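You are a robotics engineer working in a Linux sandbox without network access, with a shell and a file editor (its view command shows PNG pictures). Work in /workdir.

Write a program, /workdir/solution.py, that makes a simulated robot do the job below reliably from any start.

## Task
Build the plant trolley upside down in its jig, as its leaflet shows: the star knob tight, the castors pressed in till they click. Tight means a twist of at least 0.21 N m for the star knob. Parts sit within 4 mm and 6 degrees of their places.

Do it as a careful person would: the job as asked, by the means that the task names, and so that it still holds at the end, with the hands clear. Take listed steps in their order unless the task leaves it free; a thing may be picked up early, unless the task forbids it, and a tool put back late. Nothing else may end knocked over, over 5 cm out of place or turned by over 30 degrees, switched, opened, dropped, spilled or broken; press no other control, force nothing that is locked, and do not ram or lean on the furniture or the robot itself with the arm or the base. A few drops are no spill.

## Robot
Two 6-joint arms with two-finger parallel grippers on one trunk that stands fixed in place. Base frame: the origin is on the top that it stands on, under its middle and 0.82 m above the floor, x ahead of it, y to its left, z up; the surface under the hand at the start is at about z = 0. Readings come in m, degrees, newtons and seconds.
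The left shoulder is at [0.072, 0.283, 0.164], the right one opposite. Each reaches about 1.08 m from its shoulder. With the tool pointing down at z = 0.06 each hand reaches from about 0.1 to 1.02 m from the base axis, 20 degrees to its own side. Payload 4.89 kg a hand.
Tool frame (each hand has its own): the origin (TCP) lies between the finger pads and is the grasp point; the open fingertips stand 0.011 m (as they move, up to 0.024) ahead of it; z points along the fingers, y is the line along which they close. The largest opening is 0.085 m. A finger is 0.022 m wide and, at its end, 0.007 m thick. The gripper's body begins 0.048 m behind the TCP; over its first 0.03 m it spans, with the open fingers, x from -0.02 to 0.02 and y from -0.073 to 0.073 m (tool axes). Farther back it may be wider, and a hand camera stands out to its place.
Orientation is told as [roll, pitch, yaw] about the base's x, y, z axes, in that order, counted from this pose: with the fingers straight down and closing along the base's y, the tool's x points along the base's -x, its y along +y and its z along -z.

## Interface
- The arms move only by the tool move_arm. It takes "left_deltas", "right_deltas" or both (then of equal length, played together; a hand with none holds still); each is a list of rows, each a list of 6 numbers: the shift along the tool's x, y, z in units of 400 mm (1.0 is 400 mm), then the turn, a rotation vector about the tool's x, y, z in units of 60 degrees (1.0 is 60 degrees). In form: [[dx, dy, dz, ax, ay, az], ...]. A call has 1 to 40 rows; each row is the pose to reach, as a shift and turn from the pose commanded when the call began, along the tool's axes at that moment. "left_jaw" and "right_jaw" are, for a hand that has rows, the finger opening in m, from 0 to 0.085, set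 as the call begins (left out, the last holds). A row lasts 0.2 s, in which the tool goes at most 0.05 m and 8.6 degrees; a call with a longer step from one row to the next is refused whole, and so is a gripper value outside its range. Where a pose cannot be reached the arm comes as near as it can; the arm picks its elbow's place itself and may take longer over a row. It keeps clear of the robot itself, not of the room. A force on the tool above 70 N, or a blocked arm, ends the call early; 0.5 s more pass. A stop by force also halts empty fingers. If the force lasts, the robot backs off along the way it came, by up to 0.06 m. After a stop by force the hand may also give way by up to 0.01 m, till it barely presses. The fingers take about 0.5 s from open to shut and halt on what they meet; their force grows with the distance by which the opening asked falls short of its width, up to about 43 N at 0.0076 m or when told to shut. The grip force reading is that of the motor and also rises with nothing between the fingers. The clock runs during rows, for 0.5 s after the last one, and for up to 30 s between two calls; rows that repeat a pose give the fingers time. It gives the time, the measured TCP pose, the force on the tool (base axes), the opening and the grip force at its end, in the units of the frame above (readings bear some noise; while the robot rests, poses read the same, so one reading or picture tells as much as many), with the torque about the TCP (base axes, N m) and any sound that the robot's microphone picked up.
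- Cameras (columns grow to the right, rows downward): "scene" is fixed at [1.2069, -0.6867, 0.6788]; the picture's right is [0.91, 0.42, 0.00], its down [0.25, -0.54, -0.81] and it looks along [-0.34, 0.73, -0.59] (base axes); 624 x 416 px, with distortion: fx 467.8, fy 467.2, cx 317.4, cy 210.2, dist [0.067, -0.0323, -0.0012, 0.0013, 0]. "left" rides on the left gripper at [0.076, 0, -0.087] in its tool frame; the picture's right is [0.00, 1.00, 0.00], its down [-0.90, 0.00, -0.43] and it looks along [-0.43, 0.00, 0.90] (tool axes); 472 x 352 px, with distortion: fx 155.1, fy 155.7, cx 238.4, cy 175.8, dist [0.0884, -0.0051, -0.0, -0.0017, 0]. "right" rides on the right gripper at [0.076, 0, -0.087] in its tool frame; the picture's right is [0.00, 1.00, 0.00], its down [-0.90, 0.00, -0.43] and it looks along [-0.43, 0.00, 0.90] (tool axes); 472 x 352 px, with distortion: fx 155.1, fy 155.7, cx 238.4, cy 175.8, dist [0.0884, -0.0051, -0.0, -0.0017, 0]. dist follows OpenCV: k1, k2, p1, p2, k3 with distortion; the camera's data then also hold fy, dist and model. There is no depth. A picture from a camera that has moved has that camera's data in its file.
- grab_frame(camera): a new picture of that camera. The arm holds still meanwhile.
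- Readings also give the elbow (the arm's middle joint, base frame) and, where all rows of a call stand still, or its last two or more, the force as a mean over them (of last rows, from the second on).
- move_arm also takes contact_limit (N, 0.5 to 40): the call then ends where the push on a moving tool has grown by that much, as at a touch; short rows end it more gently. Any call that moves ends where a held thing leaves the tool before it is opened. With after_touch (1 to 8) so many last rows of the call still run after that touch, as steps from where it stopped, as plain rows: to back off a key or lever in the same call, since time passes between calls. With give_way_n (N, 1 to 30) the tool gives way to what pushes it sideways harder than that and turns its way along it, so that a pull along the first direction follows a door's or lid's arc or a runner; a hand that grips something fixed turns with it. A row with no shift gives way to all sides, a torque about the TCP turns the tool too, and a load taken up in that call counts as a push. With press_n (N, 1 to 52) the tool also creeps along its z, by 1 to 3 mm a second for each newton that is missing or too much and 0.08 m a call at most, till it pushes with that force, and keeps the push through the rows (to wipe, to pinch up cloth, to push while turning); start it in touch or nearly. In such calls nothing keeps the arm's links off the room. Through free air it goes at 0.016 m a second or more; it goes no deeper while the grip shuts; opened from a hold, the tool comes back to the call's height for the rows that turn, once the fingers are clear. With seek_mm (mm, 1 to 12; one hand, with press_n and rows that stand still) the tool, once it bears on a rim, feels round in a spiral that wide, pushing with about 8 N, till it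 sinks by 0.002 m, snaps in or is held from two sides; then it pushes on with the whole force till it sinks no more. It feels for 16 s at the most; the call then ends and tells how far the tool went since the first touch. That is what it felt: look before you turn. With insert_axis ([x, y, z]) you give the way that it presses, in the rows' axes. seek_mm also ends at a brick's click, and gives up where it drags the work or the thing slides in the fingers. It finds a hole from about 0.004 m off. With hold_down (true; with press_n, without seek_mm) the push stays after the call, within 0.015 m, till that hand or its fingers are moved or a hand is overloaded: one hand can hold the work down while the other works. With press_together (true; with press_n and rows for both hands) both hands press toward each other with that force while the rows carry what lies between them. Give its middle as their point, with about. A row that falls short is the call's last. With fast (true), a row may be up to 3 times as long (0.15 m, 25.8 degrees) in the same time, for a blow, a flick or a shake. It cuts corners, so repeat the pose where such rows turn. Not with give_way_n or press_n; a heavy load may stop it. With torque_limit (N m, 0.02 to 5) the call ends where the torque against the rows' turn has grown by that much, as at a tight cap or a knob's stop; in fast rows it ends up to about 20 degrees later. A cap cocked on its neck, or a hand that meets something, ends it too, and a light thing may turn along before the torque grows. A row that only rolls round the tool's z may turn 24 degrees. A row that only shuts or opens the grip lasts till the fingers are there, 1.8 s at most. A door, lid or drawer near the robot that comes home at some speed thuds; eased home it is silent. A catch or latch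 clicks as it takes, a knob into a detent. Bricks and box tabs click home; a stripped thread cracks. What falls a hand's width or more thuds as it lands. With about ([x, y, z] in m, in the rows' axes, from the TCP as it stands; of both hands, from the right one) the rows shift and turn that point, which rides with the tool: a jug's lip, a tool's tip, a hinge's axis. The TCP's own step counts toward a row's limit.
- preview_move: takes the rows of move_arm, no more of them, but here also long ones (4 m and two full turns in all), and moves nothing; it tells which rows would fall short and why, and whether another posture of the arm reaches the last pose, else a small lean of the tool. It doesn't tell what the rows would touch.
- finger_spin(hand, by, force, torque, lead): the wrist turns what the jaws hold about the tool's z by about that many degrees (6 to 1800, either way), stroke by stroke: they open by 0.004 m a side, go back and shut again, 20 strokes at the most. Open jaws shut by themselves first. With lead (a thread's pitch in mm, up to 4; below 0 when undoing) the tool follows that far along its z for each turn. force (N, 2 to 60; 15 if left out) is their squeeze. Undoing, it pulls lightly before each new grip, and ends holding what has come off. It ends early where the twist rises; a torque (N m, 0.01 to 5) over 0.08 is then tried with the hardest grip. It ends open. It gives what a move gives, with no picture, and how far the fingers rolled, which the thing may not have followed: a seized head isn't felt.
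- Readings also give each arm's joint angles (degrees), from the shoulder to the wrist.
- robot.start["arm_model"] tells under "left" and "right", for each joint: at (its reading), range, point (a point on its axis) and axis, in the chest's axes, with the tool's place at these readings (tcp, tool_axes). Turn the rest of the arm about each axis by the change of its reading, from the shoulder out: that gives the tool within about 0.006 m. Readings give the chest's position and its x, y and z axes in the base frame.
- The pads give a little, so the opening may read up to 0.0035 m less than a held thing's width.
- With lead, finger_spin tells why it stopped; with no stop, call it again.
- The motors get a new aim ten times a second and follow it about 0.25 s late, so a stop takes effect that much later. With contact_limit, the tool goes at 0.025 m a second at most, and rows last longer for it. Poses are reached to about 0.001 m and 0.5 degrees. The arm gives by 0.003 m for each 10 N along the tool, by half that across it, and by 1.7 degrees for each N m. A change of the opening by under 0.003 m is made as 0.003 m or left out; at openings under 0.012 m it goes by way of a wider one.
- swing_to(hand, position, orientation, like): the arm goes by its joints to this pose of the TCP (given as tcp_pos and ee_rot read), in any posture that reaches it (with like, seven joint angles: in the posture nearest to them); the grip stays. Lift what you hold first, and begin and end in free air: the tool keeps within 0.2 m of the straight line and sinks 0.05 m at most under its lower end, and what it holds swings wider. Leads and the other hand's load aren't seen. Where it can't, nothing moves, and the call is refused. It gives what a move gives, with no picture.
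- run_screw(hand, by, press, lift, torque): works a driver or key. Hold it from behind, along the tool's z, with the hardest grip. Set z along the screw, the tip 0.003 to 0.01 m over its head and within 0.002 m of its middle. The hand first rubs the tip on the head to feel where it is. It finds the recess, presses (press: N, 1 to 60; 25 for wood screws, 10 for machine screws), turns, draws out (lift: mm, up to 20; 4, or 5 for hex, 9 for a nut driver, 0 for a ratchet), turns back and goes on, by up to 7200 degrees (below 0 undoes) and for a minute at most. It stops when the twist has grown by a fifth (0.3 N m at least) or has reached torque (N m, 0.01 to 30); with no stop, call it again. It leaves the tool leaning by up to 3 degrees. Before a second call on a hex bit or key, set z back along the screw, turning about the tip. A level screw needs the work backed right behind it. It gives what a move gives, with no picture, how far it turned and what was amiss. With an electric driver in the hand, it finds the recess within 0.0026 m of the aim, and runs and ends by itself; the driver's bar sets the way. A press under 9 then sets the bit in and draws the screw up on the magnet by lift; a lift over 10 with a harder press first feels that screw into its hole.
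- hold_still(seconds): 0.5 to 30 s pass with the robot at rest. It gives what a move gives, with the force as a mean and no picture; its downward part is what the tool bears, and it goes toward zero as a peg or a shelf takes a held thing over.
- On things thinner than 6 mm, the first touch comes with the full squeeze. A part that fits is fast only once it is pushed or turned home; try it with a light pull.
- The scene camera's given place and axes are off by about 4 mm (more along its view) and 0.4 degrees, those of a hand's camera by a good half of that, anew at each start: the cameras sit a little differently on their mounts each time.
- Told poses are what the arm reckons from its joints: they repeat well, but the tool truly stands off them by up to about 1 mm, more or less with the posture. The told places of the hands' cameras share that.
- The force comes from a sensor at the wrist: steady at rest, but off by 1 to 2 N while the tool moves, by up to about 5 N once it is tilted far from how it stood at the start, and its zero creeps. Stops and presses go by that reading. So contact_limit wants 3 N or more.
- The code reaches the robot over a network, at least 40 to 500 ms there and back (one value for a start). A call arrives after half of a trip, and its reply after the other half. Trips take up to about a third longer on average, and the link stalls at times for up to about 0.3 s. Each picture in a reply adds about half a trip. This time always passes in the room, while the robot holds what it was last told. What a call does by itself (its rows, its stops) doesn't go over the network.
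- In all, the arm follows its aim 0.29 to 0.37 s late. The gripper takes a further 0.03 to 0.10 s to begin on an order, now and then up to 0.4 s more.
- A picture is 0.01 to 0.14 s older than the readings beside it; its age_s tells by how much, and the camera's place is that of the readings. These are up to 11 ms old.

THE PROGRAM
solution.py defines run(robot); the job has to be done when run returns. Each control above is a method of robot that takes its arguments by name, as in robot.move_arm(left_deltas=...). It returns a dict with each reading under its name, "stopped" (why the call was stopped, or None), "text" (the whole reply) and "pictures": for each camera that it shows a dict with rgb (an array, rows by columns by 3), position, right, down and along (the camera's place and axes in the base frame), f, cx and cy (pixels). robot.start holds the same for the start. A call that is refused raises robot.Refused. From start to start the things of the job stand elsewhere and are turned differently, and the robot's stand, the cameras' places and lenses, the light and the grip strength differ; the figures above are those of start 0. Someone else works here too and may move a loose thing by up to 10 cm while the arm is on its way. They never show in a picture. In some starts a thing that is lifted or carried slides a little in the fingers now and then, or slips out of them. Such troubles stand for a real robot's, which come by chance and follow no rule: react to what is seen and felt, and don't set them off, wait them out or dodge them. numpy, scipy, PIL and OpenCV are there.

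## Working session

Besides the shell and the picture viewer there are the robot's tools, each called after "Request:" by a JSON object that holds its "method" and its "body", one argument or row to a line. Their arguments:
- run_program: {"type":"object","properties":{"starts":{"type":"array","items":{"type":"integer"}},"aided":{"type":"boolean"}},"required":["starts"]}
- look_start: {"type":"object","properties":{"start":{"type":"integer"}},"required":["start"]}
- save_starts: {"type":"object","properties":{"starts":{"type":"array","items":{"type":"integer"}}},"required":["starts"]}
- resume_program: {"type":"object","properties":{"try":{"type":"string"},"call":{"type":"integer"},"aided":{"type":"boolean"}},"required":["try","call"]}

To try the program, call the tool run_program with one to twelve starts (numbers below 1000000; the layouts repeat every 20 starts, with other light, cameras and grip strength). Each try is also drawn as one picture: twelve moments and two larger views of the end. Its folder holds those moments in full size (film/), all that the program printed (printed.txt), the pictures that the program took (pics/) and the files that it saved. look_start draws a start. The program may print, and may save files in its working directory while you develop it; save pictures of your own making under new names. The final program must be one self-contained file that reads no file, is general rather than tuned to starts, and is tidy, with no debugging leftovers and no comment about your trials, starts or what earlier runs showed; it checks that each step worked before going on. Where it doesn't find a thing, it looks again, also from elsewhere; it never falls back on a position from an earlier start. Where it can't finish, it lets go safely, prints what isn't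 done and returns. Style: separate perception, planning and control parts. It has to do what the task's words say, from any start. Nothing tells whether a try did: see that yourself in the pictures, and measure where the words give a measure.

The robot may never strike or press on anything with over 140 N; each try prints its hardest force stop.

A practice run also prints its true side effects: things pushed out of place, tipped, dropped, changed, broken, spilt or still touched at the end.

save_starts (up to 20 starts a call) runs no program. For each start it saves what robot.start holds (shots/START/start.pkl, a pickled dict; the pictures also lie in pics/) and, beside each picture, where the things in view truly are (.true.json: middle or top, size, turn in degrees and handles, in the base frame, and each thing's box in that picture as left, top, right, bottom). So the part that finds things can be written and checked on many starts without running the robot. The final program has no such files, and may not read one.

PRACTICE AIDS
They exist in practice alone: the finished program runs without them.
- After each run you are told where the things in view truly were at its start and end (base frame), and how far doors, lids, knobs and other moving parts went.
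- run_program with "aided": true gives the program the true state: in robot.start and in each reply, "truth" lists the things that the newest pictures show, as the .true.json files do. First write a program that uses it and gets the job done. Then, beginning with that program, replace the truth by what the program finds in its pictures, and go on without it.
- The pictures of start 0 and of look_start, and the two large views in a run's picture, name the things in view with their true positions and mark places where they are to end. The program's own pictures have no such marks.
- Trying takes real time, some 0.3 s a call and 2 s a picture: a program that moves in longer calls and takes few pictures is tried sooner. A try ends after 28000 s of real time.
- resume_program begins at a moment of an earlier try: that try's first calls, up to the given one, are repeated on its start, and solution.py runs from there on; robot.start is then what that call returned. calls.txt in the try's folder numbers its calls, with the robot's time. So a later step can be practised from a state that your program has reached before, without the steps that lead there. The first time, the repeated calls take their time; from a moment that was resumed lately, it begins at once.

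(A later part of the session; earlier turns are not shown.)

```bash
cd /workdir; wc -l src/*.py dev/tail.py; cat src/0_head.py
```

```text
  296 src/0_head.py
  398 src/1_perception.py
  244 src/2_planning.py
  118 src/3_control.py
  301 src/4_job.py
  111 dev/tail.py
 1468 total
"""Builds the plant trolley upside down in its jig.

The file has five parts: geometry, the kit's shapes, perception, planning and control.
The job at its end strings them together. Lengths are in m, angles in degrees, forces in N,
and a pose is a 4 x 4 matrix in the robot's base frame.
"""
import copy
import itertools
from dataclasses import dataclass, field

import cv2
import numpy as np
from scipy.optimize import least_squares
from scipy.spatial import ConvexHull
from scipy.spatial.transform import Rotation


# ======================================================================================
# Geometry
# ======================================================================================

UP = np.array([0.0, 0.0, 1.0])
FINGERS_DOWN = np.diag([-1.0, 1.0, -1.0, 1.0])
inverse = np.linalg.inv
length = np.linalg.norm


def frame(x=0.0, y=0.0, z=0.0, yaw=0.0, pitch=0.0, roll=0.0):
    pose = np.eye(4)
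    pose[:3, :3] = Rotation.from_euler('xyz', [roll, pitch, yaw], degrees=True).as_matrix()
    pose[:3, 3] = x, y, z
    return pose


def place(pose):
    return pose[..., :3, 3]


def heading(pose):
    return np.degrees(np.arctan2(pose[1, 0], pose[0, 0]))


def tilt(pose):
    return np.degrees(np.arccos(np.clip(pose[2, 2], -1, 1)))


def levelled(pose):
    return frame(*place(pose), yaw=heading(pose))


def shifted(pose, shift):
    moved = pose.copy()
    moved[..., :3, 3] += shift
    return moved


def twisted(pose, twist):
    """The pose moved by a shift and a rotation vector along its own axes."""
    step = np.eye(4)
    step[:3, :3] = Rotation.from_rotvec(twist[3:]).as_matrix()
    step[:3, 3] = twist[:3]
    return pose @ step


def twist_between(first, second):
    step = inverse(first) @ second
    return np.r_[place(step), Rotation.from_matrix(step[:3, :3]).as_rotvec()]


def carried(pose, points):
    """Points given in a pose's own axes, in the axes of its parent."""
    return np.asarray(points) @ np.swapaxes(pose[..., :3, :3], -1, -2) + place(pose)[..., None, :]


def unit(vectors):
    return vectors / np.maximum(length(vectors, axis=-1, keepdims=True), 1e-12)


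def wrapped(angle):
    return (angle + 180) % 360 - 180


def circle(radius, z=0.0, x=0.0, y=0.0, count=32):
    angles = np.linspace(0, 2 * np.pi, count, endpoint=False)
    return np.c_[x + radius * np.cos(angles), y + radius * np.sin(angles), np.full(count, z)]


def cylinder(radius, low, high, x=0.0, y=0.0):
    return np.vstack([circle(radius, low, x, y), circle(radius, high, x, y)])


def cuboid(low, high):
    return np.array(list(itertools.product(*zip(low, high))), float)


@dataclass
class Box:
    pose: np.ndarray
    half: np.ndarray

    @staticmethod
    def around(pose, low, high):
        low, high = np.array(low), np.array(high)
        return Box(pose @ frame(*(low + high) / 2), (high - low) / 2)

    def distance(self, points):
        beyond = np.abs((points - place(self.pose)) @ self.pose[:3, :3]) - self.half
        return length(np.maximum(beyond, 0), axis=-1) + np.minimum(beyond.max(axis=-1), 0)


# ======================================================================================
# The kit and the gripper
# ======================================================================================

# Colour directions in which a shape stands out from what surrounds it.
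GREENER = (-0.5, 1.0, -0.5)
REDDER = (0.9, 0.2, -0.4)
BLUER = (-0.7, 0.0, 0.7)
LIGHTER = (0.58, 0.58, 0.58)
DARKER = (-0.58, -0.58, -0.58)
ANY = (0.0, 0.0, 0.0)


class Piece:
    """A convex solid or a flat mark of a part: its stuff, and the contrast that its outline shows."""

    def __init__(self, cloud, stuff=None, contrast=None, hole=False):
        self.cloud, self.stuff, self.contrast, self.hole = np.asarray(cloud, float), stuff, contrast, hole
        self.solid = np.linalg.matrix_rank(self.cloud - self.cloud[0], 1e-6) == 3
        self.planes = np.unique(ConvexHull(self.cloud).equations.round(7), axis=0) if self.solid else None


@dataclass(eq=False)
class Kind:
    """A kind of part. Its origin lies on its axis, and z points up when it is fitted."""
    name: str
    pieces: list
    turns: tuple = (0,)         # turns about z that leave it the same
    count: int = 1
    stands: float = 0.0         # height of the origin over the board as the kit is laid out
    patches: tuple = ()         # what gives it away: a stuff, how large a patch of it shows, and at what z
    width: float = 0.0          # between the finger pads, which close along its y
    grasps: tuple = ()          # where the fingers may end: along x, and their lowest corner's depth under the origin
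    bite: float = 1.0           # how far over that corner the pads may first meet it
    droop: float = 0.0          # how far it leans as it is laid out
    travel: float = 0.0         # from first meeting its seat to sitting in it
    low: np.ndarray = field(init=False)
    high: np.ndarray = field(init=False)

    def __post_init__(self):
        cloud = np.vstack([piece.cloud for piece in self.pieces])
        self.low, self.high = cloud.min(axis=0), cloud.max(axis=0)

    @property
    def overlap(self):
        """How far the fingers reach down past its top."""
        return self.high[2] + max(depth for _, depth in self.grasps)


ROUND = tuple(range(0, 360, 15))
BOARD_THICKNESS = 0.012
BEAM_HEIGHT = 0.024
BOLT_HEIGHT = 0.011             # over the beams' top
HOLE_PITCH = 0.115              # from the bolt to each castor hole
HOLE_RADIUS = 0.0077
LEAFLET_SLOPE = 59.0
BOARD_COLOUR = (140, 163, 180)


def slab(low, high, stuff, contrast):
    """A block, known by its top face."""
    block = cuboid(low, high)
    return [Piece(block, stuff), Piece(block[block[:, 2] == high[2]], stuff, contrast)]


def beam_pieces():
    holes = [Piece(circle(HOLE_RADIUS, x=x), 'wood', LIGHTER, hole=True) for x in (-HOLE_PITCH, HOLE_PITCH)]
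    return holes + slab((-0.14, -0.022, -BEAM_HEIGHT), (0.14, 0.022, 0), 'wood', REDDER)


def knob_pieces():
    lobes = [cylinder(0.0048, -0.009, 0, x, y) for y, x, _ in circle(0.0124, count=5)]
    core = [cylinder(0.0132, -0.009, 0), cylinder(0.008, -0.021, -0.009)]
    return [Piece(cloud, 'green', GREENER) for cloud in lobes + core]


def castor_pieces():
    tyre = np.vstack([cylinder(0.020, 0.0105, 0.0168), cylinder(0.0185, 0.009, 0.0183)])
    tyres = [Piece(carried(frame(x=0.015, z=0.0263, roll=roll), tyre), 'tyre', ANY) for roll in (90, -90)]
    return tyres + [Piece(cylinder(0.0088, 0, 0.024), 'dark', DARKER),
                    Piece(cuboid((0, -0.01, 0.014), (0.0295, 0.01, 0.030)), 'dark', DARKER),
                    Piece(cylinder(0.004, -0.020, 0), 'steel')]


BOARD = Kind('board', slab((-0.155, -0.43, -BOARD_THICKNESS), (0.155, 0.43, 0), None, BLUER))
LEAFLET = Kind('leaflet', slab((-0.309, -0.21, -0.003), (0, 0.21, 0), None, ANY))
HOLE = Kind('hole', [Piece(circle(HOLE_RADIUS), None, LIGHTER, hole=True)], ROUND,
            stands=BEAM_HEIGHT, patches=(('shade', 0.015, 0),))
STUDDED_BEAM = Kind('studded beam', beam_pieces(), (0, 180), stands=BEAM_HEIGHT)
CROSS_BEAM = Kind('cross beam', beam_pieces() + [Piece(circle(0.004), 'wood', LIGHTER, hole=True)], (0, 180), stands=BEAM_HEIGHT,
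                  width=0.044, grasps=((-0.047, 0.019), (0.047, 0.019)), travel=BEAM_HEIGHT)
WASHER = Kind('washer', [Piece(cylinder(0.015, -0.003, 0), 'steel'), Piece(circle(0.015), 'steel', ANY),
                         Piece(circle(0.0035), 'steel', ANY, hole=True)], ROUND,
              stands=0.015, patches=(('steel', 0.03, 0),),
              width=0.030, grasps=((0, 0.0058),), bite=0.0028, travel=BOLT_HEIGHT)
KNOB = Kind('star knob', knob_pieces(), tuple(range(0, 360, 72)),
            stands=0.021, patches=(('green', 0.032, -0.005),), width=0.033, grasps=((0, 0.012),), travel=0.008)
GUARD = Kind('end guard', [Piece(cuboid((-0.022, -0.0255, -0.018), (0.0295, 0.0255, 0)), 'green'),
                           Piece(cuboid((-0.022, -0.0255, 0), (0.0295, 0.0255, 0)), 'green', GREENER),
                           Piece(circle(HOLE_RADIUS), 'green', GREENER, hole=True)], count=4,
             stands=0.018, patches=(('green', 0.06, -0.008),),
             width=0.051, grasps=((0.003, 0.012), (-0.006, 0.011), (-0.011, 0.009)), bite=0.005, travel=0.015)
SOCKET = Kind('socket', [Piece(cylinder(0.011, -0.006, 0), 'white'), Piece(cylinder(0.007, -0.026, -0.006), 'white'),
                         Piece(circle(0.011), 'white', ANY), Piece(circle(0.0047), 'white', ANY, hole=True)], ROUND, count=4,
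              stands=0.028, patches=(('shade', 0.01, -0.002), ('white', 0.026, -0.004)),
              width=0.022, grasps=((0, 0.0075),), bite=0.0025, travel=0.020)
CASTOR = Kind('castor', castor_pieces(), count=4, stands=0.0235, patches=(('dark', 0.04, 0.024),),
              width=0.038, grasps=((0.009, -0.014),), droop=2.0, travel=0.020)
LOOSE_KINDS = (CROSS_BEAM, WASHER, KNOB, GUARD, SOCKET, CASTOR)

PAD_WIDTH = 0.022
FULL_OPENING = 0.085
CAMERA_IN_TOOL = (0.076, 0.0, -0.087)


def fingertip_reach(opening):
    """How far the fingertips stand ahead of the TCP."""
    return np.interp(opening, [0.022, 0.03, 0.044, 0.055, 0.07, 0.085], [0.0243, 0.0237, 0.0223, 0.0206, 0.0165, 0.011])


def gripper_pieces(opening):
    """The gripper as its camera sees it, in the tool's axes."""
    tip, gap = fingertip_reach(opening), opening / 2
    pad = cuboid((-0.011, gap + 0.001, tip - 0.037), (0.011, gap + 0.008, tip))
    root = cuboid((-0.014, gap, tip - 0.048), (0.014, gap + 0.026, tip - 0.038))
    back = np.vstack([root, cuboid((-0.007, gap + 0.005, tip - 0.012), (0.007, gap + 0.014, tip - 0.011))])
    link = np.vstack([root, cuboid((-0.02, 0.01, -0.07), (0.02, 0.07, -0.06))])
    clouds = [cloud * (1, side, 1) for cloud in (pad, back, link) for side in (1, -1)]
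    return [Piece(cloud) for cloud in clouds + [cuboid((-0.022, -0.07, -0.09), (0.022, 0.07, -0.05))]]


@dataclass(eq=False)
class Part:
    kind: Kind
    pose: np.ndarray
    fitted: bool = False
    lost: bool = False

    @property
    def box(self):
        return Box.around(self.pose, self.kind.low, self.kind.high)

    @property
    def bottom(self):
        return min(carried(self.pose, piece.cloud)[:, 2].min() for piece in self.kind.pieces)


@dataclass(eq=False)
class Seat:
    """Where a part belongs: a pose on the part that carries it."""
    kind: Kind
    base: Part
    offset: np.ndarray

    @property
    def pose(self):
        return self.base.pose @ self.offset


@dataclass
class Load:
    """A part in a gripper, with its pose in the tool's axes."""
    part: Part
    hold: np.ndarray


@dataclass
class World:
    """What is known of the bench."""
    board: Part
    leaflet: Part
    parts: list = field(default_factory=list)
    racks: list = field(default_factory=list)

    @property
    def floor(self):
        return place(self.board.pose)[2]

    def all(self, kind):
        return [part for part in self.parts if part.kind is kind]

    def loose(self, kind):
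        return [part for part in self.all(kind) if not part.fitted]

    def boxes(self, without=None):
        return [part.box for part in self.parts if part is not without] + self.racks + [self.leaflet.box]
```

```bash
cd /workdir; cat src/1_perception.py
```

```text
# ======================================================================================
# Perception
# ======================================================================================

FAINTEST_EDGE = 5.0             # grey levels a pixel


class View:
    """A picture with its camera's geometry and the things that stand in the camera's way."""

    def __init__(self, picture, mount=np.zeros(6), screens=()):
        self.rgb = cv2.GaussianBlur(np.asarray(picture['rgb'], np.float32)[..., :3], (0, 0), 0.6)
        left, _, right = np.linalg.svd(np.array([picture['right'], picture['down'], picture['along']]).T)
        self.told = np.eye(4)
        self.told[:3, :3], self.told[:3, 3] = left @ right, picture['position']
        self.focal = np.array([picture['f'], picture.get('fy', picture['f'])])
        self.centre = np.array([picture['cx'], picture['cy']])
        self.lens = np.array(picture.get('dist', np.zeros(5)), float)
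        self.screens = list(screens)
        self.remount(mount)

    def remount(self, mount):
        self.pose = twisted(self.told, mount)

    def among(self, parts):
        """The same view, knowing that these parts may hide what lies behind them."""
        view = copy.copy(self)
        view.screens = self.screens + [(part.pose, part.kind.pieces) for part in parts]
        return view

    def balance(self, board):
        """Scales the colours so that the kit's board has its usual one."""
        grid = np.stack(np.meshgrid(np.linspace(-1, 1, 60), np.linspace(-1, 1, 60), [0]), -1).reshape(-1, 3)
        points = carried(board.pose, grid * BOARD.high)
        pixels = self.project(points)
        weights = self.shows(points) / length(points - place(self.pose), axis=1) ** 2
        colours = self.colours(pixels)
        weights *= colours[:, 2] > 1.04 * colours[:, 0]
        weights *= colours[:, 2] > 0.95 * colours[:, 1]
        if np.count_nonzero(weights) > 20:
            order = np.argsort(colours.sum(axis=1))
            share = np.cumsum(weights[order]) / weights.sum()
            lit = order[(share > 0.5) & (share <= 0.9) & (weights[order] > 0)]
            if len(lit):
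                scaled = self.rgb * (BOARD_COLOUR / np.median(colours[lit], axis=0)).astype(np.float32)
                clipped = np.clip((self.rgb - 235) / 15, 0, 1)
                self.rgb = scaled + clipped * (scaled.max(axis=-1, keepdims=True) - scaled)

    def flat(self, points):
        local = (points - place(self.pose)) @ self.pose[:3, :3]
        return local[..., :2] / np.maximum(local[..., 2:], 1e-3)

    def project(self, points):
        x, y = np.moveaxis(np.clip(self.flat(points), -2.5, 2.5), -1, 0)
        k1, k2, p1, p2, k3 = self.lens
        square = x * x + y * y
        bounded = np.minimum(square, 4.0)
        scale = 1 + bounded * (k1 + bounded * (k2 + bounded * k3))
        bent = [x * scale + 2 * p1 * x * y + p2 * (square + 2 * x * x),
                y * scale + p1 * (square + 2 * y * y) + 2 * p2 * x * y]
        return np.stack(bent, axis=-1) * self.focal + self.centre

    def colours(self, pixels, image=None):
        image = self.rgb if image is None else image
        flat = pixels.reshape(-1, 2).astype(np.float32)
        padded = np.vstack([flat, np.zeros((-len(flat) % 512 + 512, 2), np.float32)]).reshape(-1, 512, 2)
        values = cv2.remap(image, padded, None, cv2.INTER_LINEAR, borderMode=cv2.BORDER_REPLICATE)
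        return values.reshape(-1, 3)[:len(flat)].reshape(pixels.shape[:-1] + (3,))

    def shows(self, points):
        """Which points lie in the picture with nothing known in front of them."""
        pixels = self.project(points)
        seen = np.all((pixels > 3) & (pixels < np.array(self.rgb.shape[1::-1]) - 4), axis=-1)
        seen &= (points - place(self.pose)) @ self.pose[:3, 2] > 0.01
        for pose, pieces in self.screens:
            local, eye = carried(inverse(pose), points), place(inverse(pose) @ self.pose)
            for piece in pieces:
                if piece.solid:
                    seen &= ~crosses(local, eye, piece.planes, grow=0.001)
        return seen

    def shows_well(self, kind, pose):
        """Whether the picture shows a whole part, and from above."""
        steep = unit(place(self.pose) - place(pose))[2] > 0.65
        return steep and self.shows(carried(pose, (kind.low + kind.high) / 2 + cuboid(-np.ones(3), np.ones(3)) * 0.4 * (kind.high - kind.low))).all()


def crosses(points, eye, planes, grow=0.0, nearest=0.0):
    """Which lines of sight from points to an eye pass through a convex solid."""
    outside = points @ planes[:, :3].T + planes[:, 3] - grow
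    rate = (eye - points) @ planes[:, :3].T
    at = -outside / np.where(np.abs(rate) < 1e-12, 1e-12, rate)
    enters = np.where(rate < -1e-12, at, -np.inf).max(axis=1)
    leaves = np.where(rate >= -1e-12, at, np.inf).min(axis=1)
    return np.maximum(enters, nearest) < np.minimum(leaves, 1.0)


@dataclass
class Outline:
    """Samples of the edges that a part would show: points in its axes and normals in the picture."""
    points: np.ndarray
    normals: np.ndarray
    contrasts: np.ndarray
    owners: np.ndarray


def outline_of(view, kind, pose, spacing=1.5):
    eye = place(inverse(pose) @ view.pose)
    samples = []
    for number, piece in enumerate(kind.pieces):
        if piece.contrast is None:
            continue
        flat = view.flat(carried(pose, piece.cloud)) * view.focal
        order = cv2.convexHull(flat.astype(np.float32), returnPoints=False)[:, 0]
        order = np.r_[order, order[0]][::-1 if piece.hole else 1]
        run = np.r_[0, np.cumsum(length(np.diff(flat[order], axis=0), axis=1))]
        count = int(np.clip(run[-1] / spacing, 12, 160))
        steps = (np.arange(count) + 0.5) * run[-1] / count
        before, points, after = (np.stack([np.interp((steps + ahead) % run[-1], run, axis)
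                                           for axis in piece.cloud[order].T], axis=1) for ahead in (-0.7, 0, 0.7))
        along = unit(view.project(carried(pose, after)) - view.project(carried(pose, before)))
        seen = view.shows(carried(pose, points))
        for other in kind.pieces:
            if other.solid and other is not piece:
                blends = piece.solid and other.stuff == piece.stuff
                seen &= ~crosses(points, eye, other.planes, -0.0003, -1.0 if blends else 0.0)
        samples.append(np.c_[points, along[:, 1], -along[:, 0], np.tile(piece.contrast + (number,), (count, 1))][seen])
    samples = np.vstack(samples)
    return Outline(samples[:, :3], samples[:, 3:5], samples[:, 5:8], samples[:, 8].astype(int))


def edge_strength(view, pixels, outline):
    """How sharply the colour steps at these pixels (..., sample, 2) in the way the outline expects."""
    step = (view.colours(pixels - 0.7 * outline.normals) - view.colours(pixels + 0.7 * outline.normals)) / 1.4
    return np.where(outline.contrasts.any(axis=1), (step * outline.contrasts).sum(axis=-1), length(step, axis=-1))


def nearest_edges(view, pixels, outline, reach):
    """For each sample: how far along its normal the picture's edge lies, and how much to trust it."""
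    offsets = np.arange(-reach - 0.5, reach + 0.75, 0.5)
    strength = edge_strength(view, pixels + offsets[:, None, None] * outline.normals, outline)
    strength *= 200 / (view.colours(pixels).mean(axis=-1) + 50)
    inner, before, after = strength[1:-1], strength[:-2], strength[2:]
    peaks = np.where((inner >= before) & (inner >= after), inner, 0)
    best = (peaks * np.exp(-0.5 * (offsets[1:-1, None] / reach) ** 2)).argmax(axis=0), np.arange(len(pixels))
    bend = np.minimum(before[best] - 2 * inner[best] + after[best], -1e-6)
    gaps = offsets[1:-1][best[0]] + 0.25 * np.clip((before[best] - after[best]) / bend, -1, 1)
    return gaps, np.clip((peaks[best] - 0.6 * FAINTEST_EDGE) / (1.4 * FAINTEST_EDGE), 0, 1)


def tints(colours):
    """Lightness, and how warm and how green the colours are for it."""
    red, green, blue = np.moveaxis(colours, -1, 0)
    light = (red + green + blue) / 3 + 1
    return light, (red - blue) / light, (green - (red + blue) / 2) / light


def looks_like(stuff, colours):
    """Which colours could be this stuff, in light or shade."""
    light, warm, verdant = tints(colours)
    plain = (verdant < 0.12) & (warm < 0.2)
    return {'green': verdant > 0.14,
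            'wood': (warm > -0.1) & (verdant < 0.15),
            'white': (verdant < 0.12) & (warm < 0.13) & (light > 80),
            'steel': plain,
            'tyre': plain & (light > 45),
            'dark': plain & (light < 110),
            'paper': (warm > -0.08) & (warm < 0.3) & (np.abs(verdant) < 0.08) & (light > 80),
            None: light > 0}[stuff]


def stands_out_as(stuff, colours):
    """How much, from 0 to 1, the colours are this stuff rather than board, wood or shadow."""
    light, warm, verdant = tints(colours)
    plain = np.minimum((0.1 - verdant) / 0.04, (0.17 - warm) / 0.08)
    colourless = np.minimum(plain, (warm + 0.24) / 0.1)
    return np.clip({'green': (verdant - 0.1) / 0.1,
                    'white': np.minimum(colourless, (light - 100) / 100),
                    'steel': colourless,
                    'dark': np.minimum(plain, (100 - light) / 30),
                    'shade': np.minimum((140 - light) / 60, (0.15 - verdant) / 0.05)}[stuff], 0, 1)


def right_stuff(view, kind, pixels, outline):
    """Which samples have their piece's colour on its side of the outline."""
    colours = view.colours(pixels - 2.0 * outline.normals)
    right = np.zeros(len(pixels), bool)
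    for number in np.unique(outline.owners):
        own = outline.owners == number
        right[own] = looks_like(kind.pieces[number].stuff, colours[own])
    return right


def fit(views, kind, guess, spread, pivot=None, reaches=(3.0, 2.0, 2.0, 1.5)):
    """Moves a pose till the part's outline lies on the pictures' edges.

    spread tells how far the pose may be off, as three shifts and three turns along the pivot's axes.
    Returns the pose and the share of the outline that the pictures bear out.
    """
    pivot = frame(*place(guess)) if pivot is None else pivot
    held = inverse(pivot) @ guess
    scale = np.r_[spread[:3], np.radians(spread[3:])]
    state = np.zeros(6)
    for reach in reaches:
        pose = twisted(pivot, state * scale) @ held
        nudged = [twisted(pivot, (state + 0.01 * axis) * scale) @ held for axis in np.eye(6)]
        slopes, gaps, trust, tinted, shares = [], [], [], [], []
        for view in views:
            outline = outline_of(view, kind, pose)
            pixels = view.project(carried(pose, outline.points))
            moves = view.project(carried(np.array(nudged), outline.points)) - pixels
            slopes.append((moves * outline.normals).sum(axis=-1).T / 0.01)
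            found = nearest_edges(view, pixels, outline, reach)
            gaps.append(found[0])
            trust.append(found[1])
            tinted.append(right_stuff(view, kind, pixels, outline))
            shares.append(1 / np.maximum(np.bincount(outline.owners)[outline.owners], 12) ** 0.7)
        slopes, gaps, trust, tinted, shares = map(np.concatenate, (slopes, gaps, trust, tinted, shares))
        if len(gaps) < 10:
            return guess, 0.0
        step = np.zeros(6)
        for _ in range(5):
            weights = trust / (1 + ((gaps - slopes @ step) / (0.3 * reach)) ** 2) ** 2
            step = np.linalg.solve(slopes.T * weights @ slopes + np.eye(6), slopes.T * weights @ gaps - state)
        state += step
    leeway = 0.7 + 0.0005 * views[0].focal[0] / length(place(guess) - place(views[0].pose))
    borne_out = trust * tinted * (np.abs(gaps - slopes @ step) < leeway)
    return twisted(pivot, state * scale) @ held, float(np.average(borne_out, weights=shares))


def sweep(view, kind, guess, radius, yaws=(0,), axes=np.eye(3)[:2]):
    """The pose near a guess, shifted along two axes and turned about the vertical, with the strongest edges."""
    pitch = max(length(place(guess) - place(view.pose)) / view.focal[0], radius / 12)
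    steps = np.arange(-np.ceil(radius / pitch), np.ceil(radius / pitch) + 1) * pitch
    shifts = np.stack(np.meshgrid(steps, steps), axis=-1).reshape(-1, 2) @ axes
    best, best_pose = -np.inf, guess
    for yaw in yaws:
        pose = shifted(frame(yaw=yaw) @ shifted(guess, -place(guess)), place(guess))
        outline = outline_of(view, kind, pose, spacing=2.5)
        if len(outline.points) >= 8:
            strength = edge_strength(view, view.project(carried(pose, outline.points) + shifts[:, None]), outline)
            score = np.tanh(strength / (4 * FAINTEST_EDGE)).mean(axis=1)
            if score.max() > best:
                best, best_pose = score.max(), shifted(pose, shifts[score.argmax()])
    return best_pose


def top_view(view, pose, half, pitch):
    """The picture laid onto a level rectangle, with the points that its pixels stand for."""
    xs, ys = (np.arange(-extent, extent, pitch) for extent in half[:2])
    grid = np.stack(np.meshgrid(xs, ys, [0.0], indexing='ij'), axis=-1)[:, :, 0]
    points = carried(pose, grid.reshape(-1, 3)).reshape(grid.shape)
    return view.colours(view.project(points)), points


def find_sheet(view, likeness, sheet, spots, turns, margin):
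    """Where a flat rectangle has the most likeness just inside its edges and the least just outside."""
    middle, half = (sheet.high + sheet.low) / 2, (sheet.high - sheet.low) / 2
    grid = np.array(list(itertools.product(np.linspace(-1, 1, 12), np.linspace(-1, 1, 12), [0])))
    border = grid[np.abs(grid).max(axis=1) == 1]
    image = cv2.GaussianBlur(np.dstack([likeness] * 3).astype(np.float32), (0, 0), 1.5)
    image[[0, -1]] = image[:, [0, -1]] = 0.5
    best, pose = 0.25, None
    for turn in turns:
        within, beyond = (view.colours(view.project(carried(turn, middle + border * (half + way)) + spots[:, None]), image)
                          for way in (-margin, margin))
        score = (within - beyond)[..., 0].mean(axis=1)
        if score.max() > best:
            best, pose = score.max(), shifted(turn, spots[score.argmax()])
    return None if pose is None else Part(sheet, fit_sheet([view], sheet, pose))


def fit_sheet(views, sheet, guess):
    return fit(views, sheet, guess, (0.01, 0.01, 0, 0, 0, 2), reaches=(12.0, 8.0, 5.0, 3.0, 2.0))[0]


def find_board(view):
    """The kit's board, cool-coloured on the warm table, or None."""
    cool = (view.rgb[..., 2] - view.rgb[..., 0]) / (view.rgb.mean(axis=-1) + 1)
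    spots = itertools.product(np.arange(0.4, 1.1, 0.015), np.arange(-0.4, 0.4, 0.015), [BOARD_THICKNESS])
    turns = [frame(yaw=yaw) for yaw in range(-12, 13, 3)]
    return find_sheet(view, np.clip(1 + cool / 0.4, 0, 1), BOARD, np.array(list(spots)), turns, 0.015)


def find_leaflet(view, board):
    """The leaflet that leans behind the board, or None."""
    shifts = np.array(list(itertools.product(np.arange(-0.2, 0.01, 0.01), np.arange(-0.4, 0.4, 0.01), [0.0])))
    spots = carried(board.pose, shifts + BOARD.low * (1, 0, 1))
    turns = [frame(yaw=heading(board.pose) + yaw, pitch=LEAFLET_SLOPE) for yaw in range(-9, 10, 3)]
    return find_sheet(view, looks_like('paper', view.rgb), LEAFLET, spots, turns, 0.012)


def likely_spots(view, board, patch, height, most):
    """Points at a height over the board where the picture shows a patch of some stuff, the clearest first."""
    stuff, size, _ = patch
    pitch = 0.002
    image, points = top_view(view, shifted(board.pose, UP * height), BOARD.high + 0.12, pitch)
    shown = view.shows(points.reshape(-1, 3)).reshape(points.shape[:2])
    likeness = (stands_out_as(stuff, image) * shown).astype(np.float32)
    centre, surround = (cv2.GaussianBlur(likeness, (0, 0), share * size / pitch) for share in (0.3, 0.6))
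    clearness = (centre - surround) * shown * (unit(place(view.pose) - points)[..., 2] > 0.6)
    peaks = (clearness > 0.04) & (clearness == cv2.dilate(clearness, np.ones((9, 9))))
    return points[peaks][np.argsort(-clearness[peaks])][:most]


LEVEL_SPREAD = (0.005, 0.005, 0, 0, 0, 6)
LEAST_MATCH, SURE_MATCH = 0.5, 0.7


def recognise(view, kind, guess, radius):
    """The part standing upright with its middle near a guess, turned any way, and how well the picture bears it out."""
    middle = (kind.low + kind.high) / 2 * (1, 1, 0)
    span = 1 if kind.turns is ROUND else 360 // len(kind.turns)
    tries = []
    for yaw in range(0, span, 12):
        pose = frame(*place(guess), yaw=yaw) @ frame(*-middle) @ frame(pitch=kind.droop)
        tries.append(fit([view], kind, sweep(view, kind, pose, radius), LEVEL_SPREAD, reaches=(2.5, 1.5)))
    tries.sort(key=lambda found: -found[1])
    return max((fit([view], kind, pose, LEVEL_SPREAD) for pose, _ in tries[:4]), key=lambda found: found[1])


def find_beams(views, world):
    """Beams that lie flat, known by their pairs of holes, as (pose, match)."""
    holes = []
    for view in views:
        for spot in likely_spots(view, world.board, HOLE.patches[0], HOLE.stands, 16):
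            pose, match = fit([view], HOLE, sweep(view, HOLE, frame(*spot), 0.004), LEVEL_SPREAD)
            if match > LEAST_MATCH and all(length(place(pose) - hole) > 0.01 for hole in holes):
                holes.append(place(pose))
    guesses = [frame(*(a + b) / 2, yaw=np.degrees(np.arctan2(*(b - a)[1::-1])))
               for a, b in itertools.combinations(holes, 2) if abs(length(a - b) - 2 * HOLE_PITCH) < 0.012]
    return [max((fit([view], STUDDED_BEAM, guess, LEVEL_SPREAD) for view in views
                 if view.shows(carried(guess, circle(HOLE_PITCH, count=2))).any()), key=lambda found: found[1])
            for guess in guesses]


def find_parts(views, kind, world):
    """All upright parts of a kind that the pictures agree on, as (pose, match), the best first."""
    if kind is CROSS_BEAM:
        return sorted((item for item in find_beams(views, world) if item[1] > SURE_MATCH), key=lambda item: -item[1])
    found = []
    for view, patch in itertools.product(views, kind.patches):
        for spot in likely_spots(view, world.board, patch, kind.stands + patch[2], 12):
            if any(match > 0.85 and Part(kind, pose).box.distance(spot) < 0 for pose, match in found):
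                continue
            pose, match = recognise(view, kind, frame(*spot[:2], world.floor + kind.stands), 0.3 * patch[1])
            if match > LEAST_MATCH and view.shows_well(kind, pose):
                matches = [match] + [fit([other], kind, sweep(other, kind, pose, 0.003), LEVEL_SPREAD)[1]
                                     for other in views if other is not view and other.shows_well(kind, pose)]
                found.append((pose, sum(matches) / (len(matches) + 0.15)))
    return sorted((item for item in found if item[1] > LEAST_MATCH), key=lambda item: -item[1])


def find_marks(views, world):
    """Round holes at the heights where the kit has them, as (kind, pose)."""
    marks = []
    for kind, view in itertools.product((SOCKET, GUARD, HOLE), views):
        patch = kind.patches[0]
        for spot in likely_spots(view, world.board, patch, kind.stands + patch[2], 10):
            if all(length(spot - place(pose)) > 0.025 for _, pose in marks):
                pose, match = recognise(view, kind, frame(*spot[:2], world.floor + kind.stands), 0.3 * patch[1])
                if match > 0.85 and view.shows_well(kind, pose):
                    marks.append((SOCKET if kind is SOCKET else HOLE, pose))
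    return marks


def calibrate(views, marks):
    """How a hand's camera truly sits on its mount, from round marks that it saw from several sides."""
    mount = np.zeros(6)
    spread = np.r_[[0.003] * 3, [np.radians(0.25)] * 3]
    points = np.array([place(pose) for _, pose in marks])
    for radius in (0.008, 0.002):
        sightings = []
        for view, (number, (kind, _)) in itertools.product(views, enumerate(marks)):
            view.remount(mount)
            guess = frame(*points[number])
            around = carried(guess, circle(0.02, count=8))
            if view.shows(around).all() and unit(place(view.pose) - points[number])[2] > 0.7:
                pose, match = fit([view], kind, sweep(view, kind, guess, radius), LEVEL_SPREAD)
                if match > 0.65:
                    sightings.append((view, number, view.project(place(pose))))

        def misses(values):
            moved = points + np.c_[values[6:].reshape(-1, 2), np.zeros(len(points))] * 0.01
            errors = [values]
            for view, number, pixel in sightings:
                view.remount(values[:6] * spread)
                errors.append((view.project(moved[number]) - pixel) / 0.3)
            return np.concatenate(errors)

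        solved = least_squares(misses, np.r_[mount / spread, np.zeros(2 * len(points))], loss='soft_l1', f_scale=1.5)
        mount = solved.x[:6] * spread
        points[:, :2] += solved.x[6:].reshape(-1, 2) * 0.01
    for view in views:
        view.remount(mount)
    return mount, len(sightings), float(np.median(np.abs(solved.fun[len(solved.x):])) * 0.3 if sightings else np.inf)
```

```bash
cd /workdir; cat src/2_planning.py
```

```text
# ======================================================================================
# Planning
# ======================================================================================

SIDES = ('left', 'right')
LEANS = (0, 4, 8, 12, 16, 20, 23, 25, 27, 30, 33)
LOOK_OFFSET = frame(x=-0.04, z=-0.07)       # from a working pose to one that shows the spot
ROW_SHIFT, ROW_TURN = 0.04, 8.0
FINGER_PLAY = 0.018                         # how much wider than a part the fingers open


class ArmModel:
    """The links of one arm, for telling whether it reaches a pose and where they lie then."""

    def __init__(self, start, side):
        model = start['arm_model'][side]
        chest = np.array(start['chest axes'])
        points = np.array(model['point']) @ chest + start['chest position']
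        axes = np.array(model['axis']) @ chest
        self.base = points[0]
        self.upper, self.fore = (length(np.cross(points[b] - points[a], axes[1])) for a, b in ((1, 3), (3, 4)))
        self.offset = (points[5] - points[0]) @ axes[1]
        self.wrist = abs((points[6] - points[5]) @ axes[5])
        self.tool = abs((np.array(model['tcp']) - model['point'][5]) @ model['axis'][6])
        widest = np.radians(model['range'][3][1])
        self.span = np.sqrt(self.upper ** 2 + self.fore ** 2 - 2 * self.upper * self.fore * np.cos(widest))
        self.most_roll = model['range'][6][1]

    def solve(self, poses):
        """For each pose: reach to spare, bearing, wrist roll, and spheres (x, y, z, radius) around the links."""
        along = poses[:, :3, 2]
        hub = place(poses) - self.tool * along
        out = hub - self.base
        bearing = np.arctan2(out[:, 1], out[:, 0]) - np.arcsin(np.clip(self.offset / length(out[:, :2], axis=1), -1, 1))
        ahead = np.c_[np.cos(bearing), np.sin(bearing), np.zeros(len(poses))]
        across = np.cross(UP, ahead)
        neck = unit(np.cross(along, across))
        knuckle = hub - self.wrist * neck
        wrist = knuckle - self.offset * across
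        stretch = length(wrist - self.base, axis=1)
        rise = np.arcsin((wrist - self.base)[:, 2] / stretch) + np.arccos(np.clip(
            (self.upper ** 2 + stretch ** 2 - self.fore ** 2) / (2 * self.upper * stretch), -1, 1))
        elbow = self.base + self.upper * (np.cos(rise)[:, None] * ahead + np.sin(rise)[:, None] * UP)
        front = -poses[:, :3, 0]
        roll = np.degrees(np.arctan2((np.cross(front, neck) * along).sum(axis=1), (front * neck).sum(axis=1)))
        inward = np.sign(self.offset) * across
        links = [(elbow + 0.02 * inward, elbow + 0.14 * inward, 0.058, 4),
                 (elbow + 0.007 * inward, wrist + 0.007 * inward, 0.039, 18),
                 (wrist, knuckle, 0.041, 6), (knuckle, hub, 0.041, 4), (hub, hub + 0.14 * along, 0.04, 6)]
        spheres = [np.c_[a + (b - a) * share, np.full(len(poses), radius)]
                   for a, b, radius, count in links for share in np.linspace(0, 1, count)]
        return self.span - stretch, np.degrees(bearing), roll, np.stack(spheres, axis=1)


def gripper_spheres(opening):
    tip, gap = fingertip_reach(opening), opening / 2
    finger = [(x, gap + 0.0035, tip - 0.0035, 0.0035) for x in (-0.0075, 0.0, 0.0075)]
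    finger += [(x, gap + 0.008, tip - 0.018, 0.008) for x in (-0.004, 0.004)]
    finger += [(0.0, gap + 0.015, tip - 0.038, 0.015), (0.0, 0.053, -0.063, 0.02)]
    return np.vstack([finger, np.array(finger) * (1, -1, 1, 1), (0, 0, -0.085, 0.04), CAMERA_IN_TOOL + (0.025,)])


def load_spheres(load):
    low, high = load.part.kind.low, load.part.kind.high
    points = list(itertools.product(np.linspace(low[0], high[0], int((high[0] - low[0]) / 0.02) + 2),
                                    (low[1], 0.0, high[1]), (low[2], high[2])))
    return np.c_[carried(load.hold, points), np.zeros(len(points))]


def leaning(yaw, lean=0.0, towards=0.0):
    """A tool pose at the origin, the fingers leaning out of the vertical towards a heading."""
    return frame(yaw=towards, pitch=-lean) @ frame(yaw=yaw - towards) @ FINGERS_DOWN


def grips_on(kind, deepest):
    """Tool poses in a part's axes that put the pads flat on its sides, down to a depth at most."""
    grips = []
    for (spot, depth), lean, way, yaw in itertools.product(kind.grasps, LEANS, (1, -1), (0, 180)):
        if lean or way > 0:
            slope = np.radians(lean)
            aside = max(PAD_WIDTH / 2 - kind.bite / max(np.tan(slope), 1e-6), 0.0) * np.cos(slope)
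            tip = frame(spot + way * aside, (kind.low[1] + kind.high[1]) / 2,
                        PAD_WIDTH / 2 * np.sin(slope) - min(depth, deepest))
            grips.append(tip @ leaning(yaw, way * lean) @ frame(z=-fingertip_reach(kind.width)))
    return np.array(grips)


def turned(pose, turns):
    return np.array([pose @ frame(yaw=turn) for turn in turns])


@dataclass
class Transfer:
    """One hand's way to bring a part somewhere."""
    side: str
    part: Part
    pick_turn: float
    grip: np.ndarray
    seat_turn: float
    cost: float

    @property
    def pick(self):
        return self.part.pose @ frame(yaw=self.pick_turn) @ self.grip


class Planner:
    def __init__(self, start, world):
        self.arms = {side: ArmModel(start, side) for side in SIDES}
        self.world = world

    def margins(self, side, poses, opening, without=None, load=None):
        """For each pose, what is to spare: reach, wrist roll, room for the links and room for the hand."""
        arm = self.arms[side]
        reach, _, roll, links = arm.solve(poses)
        link_room = (self.world.leaflet.box.distance(links[..., :3]) - links[..., 3]).min(axis=1)
        spheres = np.vstack([gripper_spheres(opening)] + ([load_spheres(load)] if load else []))
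        centres = carried(poses, spheres[:, :3])
        hand_room = np.full(len(poses), 0.05)
        for box in self.world.boxes(without):
            near = (box.distance(place(poses)) < 0.25) & (reach > -0.01)
            hand_room[near] = np.minimum(hand_room[near], (box.distance(centres[near]) - spheres[:, 3]).min(axis=1))
        return reach, arm.most_roll - np.abs(roll), link_room, hand_room

    def strain(self, side, poses, opening, without=None):
        """How ill each pose suits the arm; infinite where it can't be taken."""
        reach, roll, link_room, hand_room = self.margins(side, poses, opening, without)
        possible = (reach > 0.002) & (roll > 2) & (link_room > -0.015) & (hand_room > 0)
        tight = sum(weight * np.exp(-np.maximum(margin, -0.02) / scale) for margin, weight, scale in (
            (reach, 3, 0.006), (roll, 3, 3.0), (link_room, 10, 0.011), (hand_room, 2, 0.003)))
        lean = np.degrees(np.arccos(np.clip(-poses[:, 2, 2], -1, 1)))
        return np.where(possible, tight + lean / 20 + 4 * np.maximum(-poses[:, 2, 0], 0), np.inf)

    def work_strain(self, side, poses, part):
        """The same for working on a part at these poses, which takes a look at it first."""
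        opening = min(part.kind.width + FINGER_PLAY, FULL_OPENING)
        flat = poses.reshape(-1, 4, 4)
        strain = self.strain(side, shifted(flat, 0.004 * UP), opening, part)
        for stage in (shifted(flat, (part.kind.travel + 0.012) * UP), flat @ LOOK_OFFSET):
            left = np.isfinite(strain)
            strain[left] += 0.3 * self.strain(side, stage[left], opening, part)
        return strain.reshape(poses.shape[:-2])

    def grips(self, part):
        return grips_on(part.kind, place(part.pose)[2] - self.world.floor - 0.0004)

    def transfer(self, side, part, goal):
        """The easiest way for one hand to bring a part to a pose."""
        kind, grips = part.kind, self.grips(part)
        seat_turns = ROUND if kind is KNOB else kind.turns
        picks = turned(part.pose, kind.turns)[None] @ grips[:, None]
        places = turned(goal, seat_turns)[None] @ grips[:, None]
        rolls = [self.arms[side].solve(poses.reshape(-1, 4, 4))[2].reshape(poses.shape[:2]) for poses in (picks, places)]
        cost = (self.work_strain(side, picks, part)[:, :, None] + self.work_strain(side, places, part)[:, None]
                + np.abs(rolls[0][:, :, None] - rolls[1][:, None]) / 300 + np.abs(rolls[0][:, :, None]) / 600)
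        grip, pick, seat = np.unravel_index(cost.argmin(), cost.shape)
        return Transfer(side, part, kind.turns[pick], grips[grip], seat_turns[seat], cost.min())

    def best_transfer(self, parts, goal):
        """The easiest way to bring one of the parts to a pose, or None."""
        options = [self.transfer(side, part, goal) for side in SIDES for part in parts]
        return min((option for option in options if np.isfinite(option.cost)), key=lambda way: way.cost, default=None)

    def free_spots(self, room, without=None):
        """Points on the board with nothing within a distance."""
        steps = [np.arange(room - half, half - room + 1e-6, 0.025) for half in BOARD.high[:2]]
        spots = carried(self.world.board.pose, list(itertools.product(*steps, [0.0])))
        gaps = np.min([box.distance(spots + 0.01 * UP) for box in self.world.boxes(without)], axis=0)
        return spots[gaps > room]

    def relay(self, parts, goal):
        """A spot where one hand can set down one of the parts for the other to bring it on: (transfer, pose), or None."""
        kind = parts[0].kind
        spots = self.free_spots(0.05) - UP * kind.low[2]
        if not len(spots):
            return None
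        stops = np.array([frame(*spot, yaw=yaw) for spot in spots for yaw in range(0, 360 // len(kind.turns), 45)])
        stand_in = Part(kind, stops[0])
        grips = self.grips(stand_in)
        best, choice = np.inf, None
        for first, second in itertools.permutations(SIDES):
            onward = self.work_strain(second, turned(goal, kind.turns)[None] @ grips[:, None], stand_in).min(axis=1)
            if not np.isfinite(onward).any():
                continue
            easiest = np.argsort(onward)[:4]
            cost = (self.work_strain(second, stops[:, None] @ grips[easiest], stand_in) + onward[easiest]).min(axis=1)
            for stop in [index for index in np.argsort(cost) if np.isfinite(cost[index])][:60]:
                if cost[stop] < best:
                    way = min((self.transfer(first, part, stops[stop]) for part in parts), key=lambda way: way.cost)
                    if cost[stop] + way.cost < best:
                        best, choice = cost[stop] + way.cost, (way, stops[stop])
        return choice

    def viewpoint(self, side, point, distance, yaws):
        """The easiest pose from which a hand's camera looks down on a point: (pose, strain)."""
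        bearing = np.degrees(np.arctan2(*(point - self.arms[side].base)[1::-1]))
        poses = np.array([frame(*point) @ leaning(yaw, lean, bearing) @ frame(x=-0.04, z=-distance)
                          for yaw in yaws for lean in LEANS])
        strain = self.strain(side, poses, FULL_OPENING)
        return poses[strain.argmin()], strain.min()

    def park(self, side):
        """A pose over the board's end, out of the other hand's way."""
        corner = (BOARD.low[0] + 0.06, np.sign(self.arms[side].base[1]) * (BOARD.high[1] - 0.04), 0.19)
        return frame(*carried(self.world.board.pose, [corner])[0]) @ FINGERS_DOWN

    def between(self, side, start, goal):
        """Poses along the straight way to a goal, turning the way round that the wrist allows."""
        ends = np.array([start, goal])
        _, bearing, roll, _ = self.arms[side].solve(ends)
        axis = np.cross(-UP, ends[:, :3, 2])
        leans = unit(axis) * np.arcsin(np.clip(length(axis, axis=1, keepdims=True), 0, 1))
        upright = Rotation.from_rotvec(-leans).as_matrix() @ ends[:, :3, :3] @ FINGERS_DOWN[:3, :3]
        yaws = bearing + roll + wrapped(np.array([heading(turn) for turn in upright]) - bearing - roll)
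        turn = np.hypot(yaws[1] - yaws[0], 0.0) + np.degrees(length(leans[1] - leans[0]))
        count = int(np.ceil(max(length(place(goal) - place(start)) / ROW_SHIFT, turn / ROW_TURN, 1e-6)))
        shares = np.arange(1, count + 1)[:, None] / count
        poses = np.array([frame(yaw=yaw) @ FINGERS_DOWN for yaw in yaws[0] + (yaws[1] - yaws[0]) * shares[:, 0]])
        poses[:, :3, :3] = Rotation.from_rotvec(leans[0] + (leans[1] - leans[0]) * shares).as_matrix() @ poses[:, :3, :3]
        return shifted(poses, place(start) + (place(goal) - place(start)) * shares)

    def route(self, side, start, goal, opening, load=None):
        """Poses that lead to a goal, passing as low as leaves room all round."""
        without = load.part if load else None
        at_ends = [margin.min() for margin in self.margins(side, np.array([start, goal]), opening, without, load)]
        wanted = np.minimum((0.004, 1.0, 0.03, 0.015), np.array(at_ends) - 0.001)
        best, choice = np.inf, None
        for height in np.arange(min(place(start)[2], place(goal)[2]), 0.45, 0.02):
            corners = [start]
            for end in (start, goal):
                if place(end)[2] < height - 0.005:
                    corners.append(end @ frame(z=(height - place(end)[2]) / end[2, 2]))
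            legs = [self.between(side, a, b) for a, b in zip(corners, corners[1:] + [goal])]
            poses = np.concatenate([np.concatenate([leg, leg[-1:]]) for leg in legs])[:-1]
            fine = np.concatenate([poses, shifted(poses, (place(np.concatenate([[start], poses[:-1]])) - place(poses)) / 2)])
            least = np.array([margin.min() for margin in self.margins(side, fine, opening, without, load)])
            lack = np.maximum(wanted - least, 0) @ (3.0, 0.001, 1.0, 2.0)
            if lack < best - 0.001:
                best, choice = lack, poses
            if best < 0.001:
                break
        return choice
```

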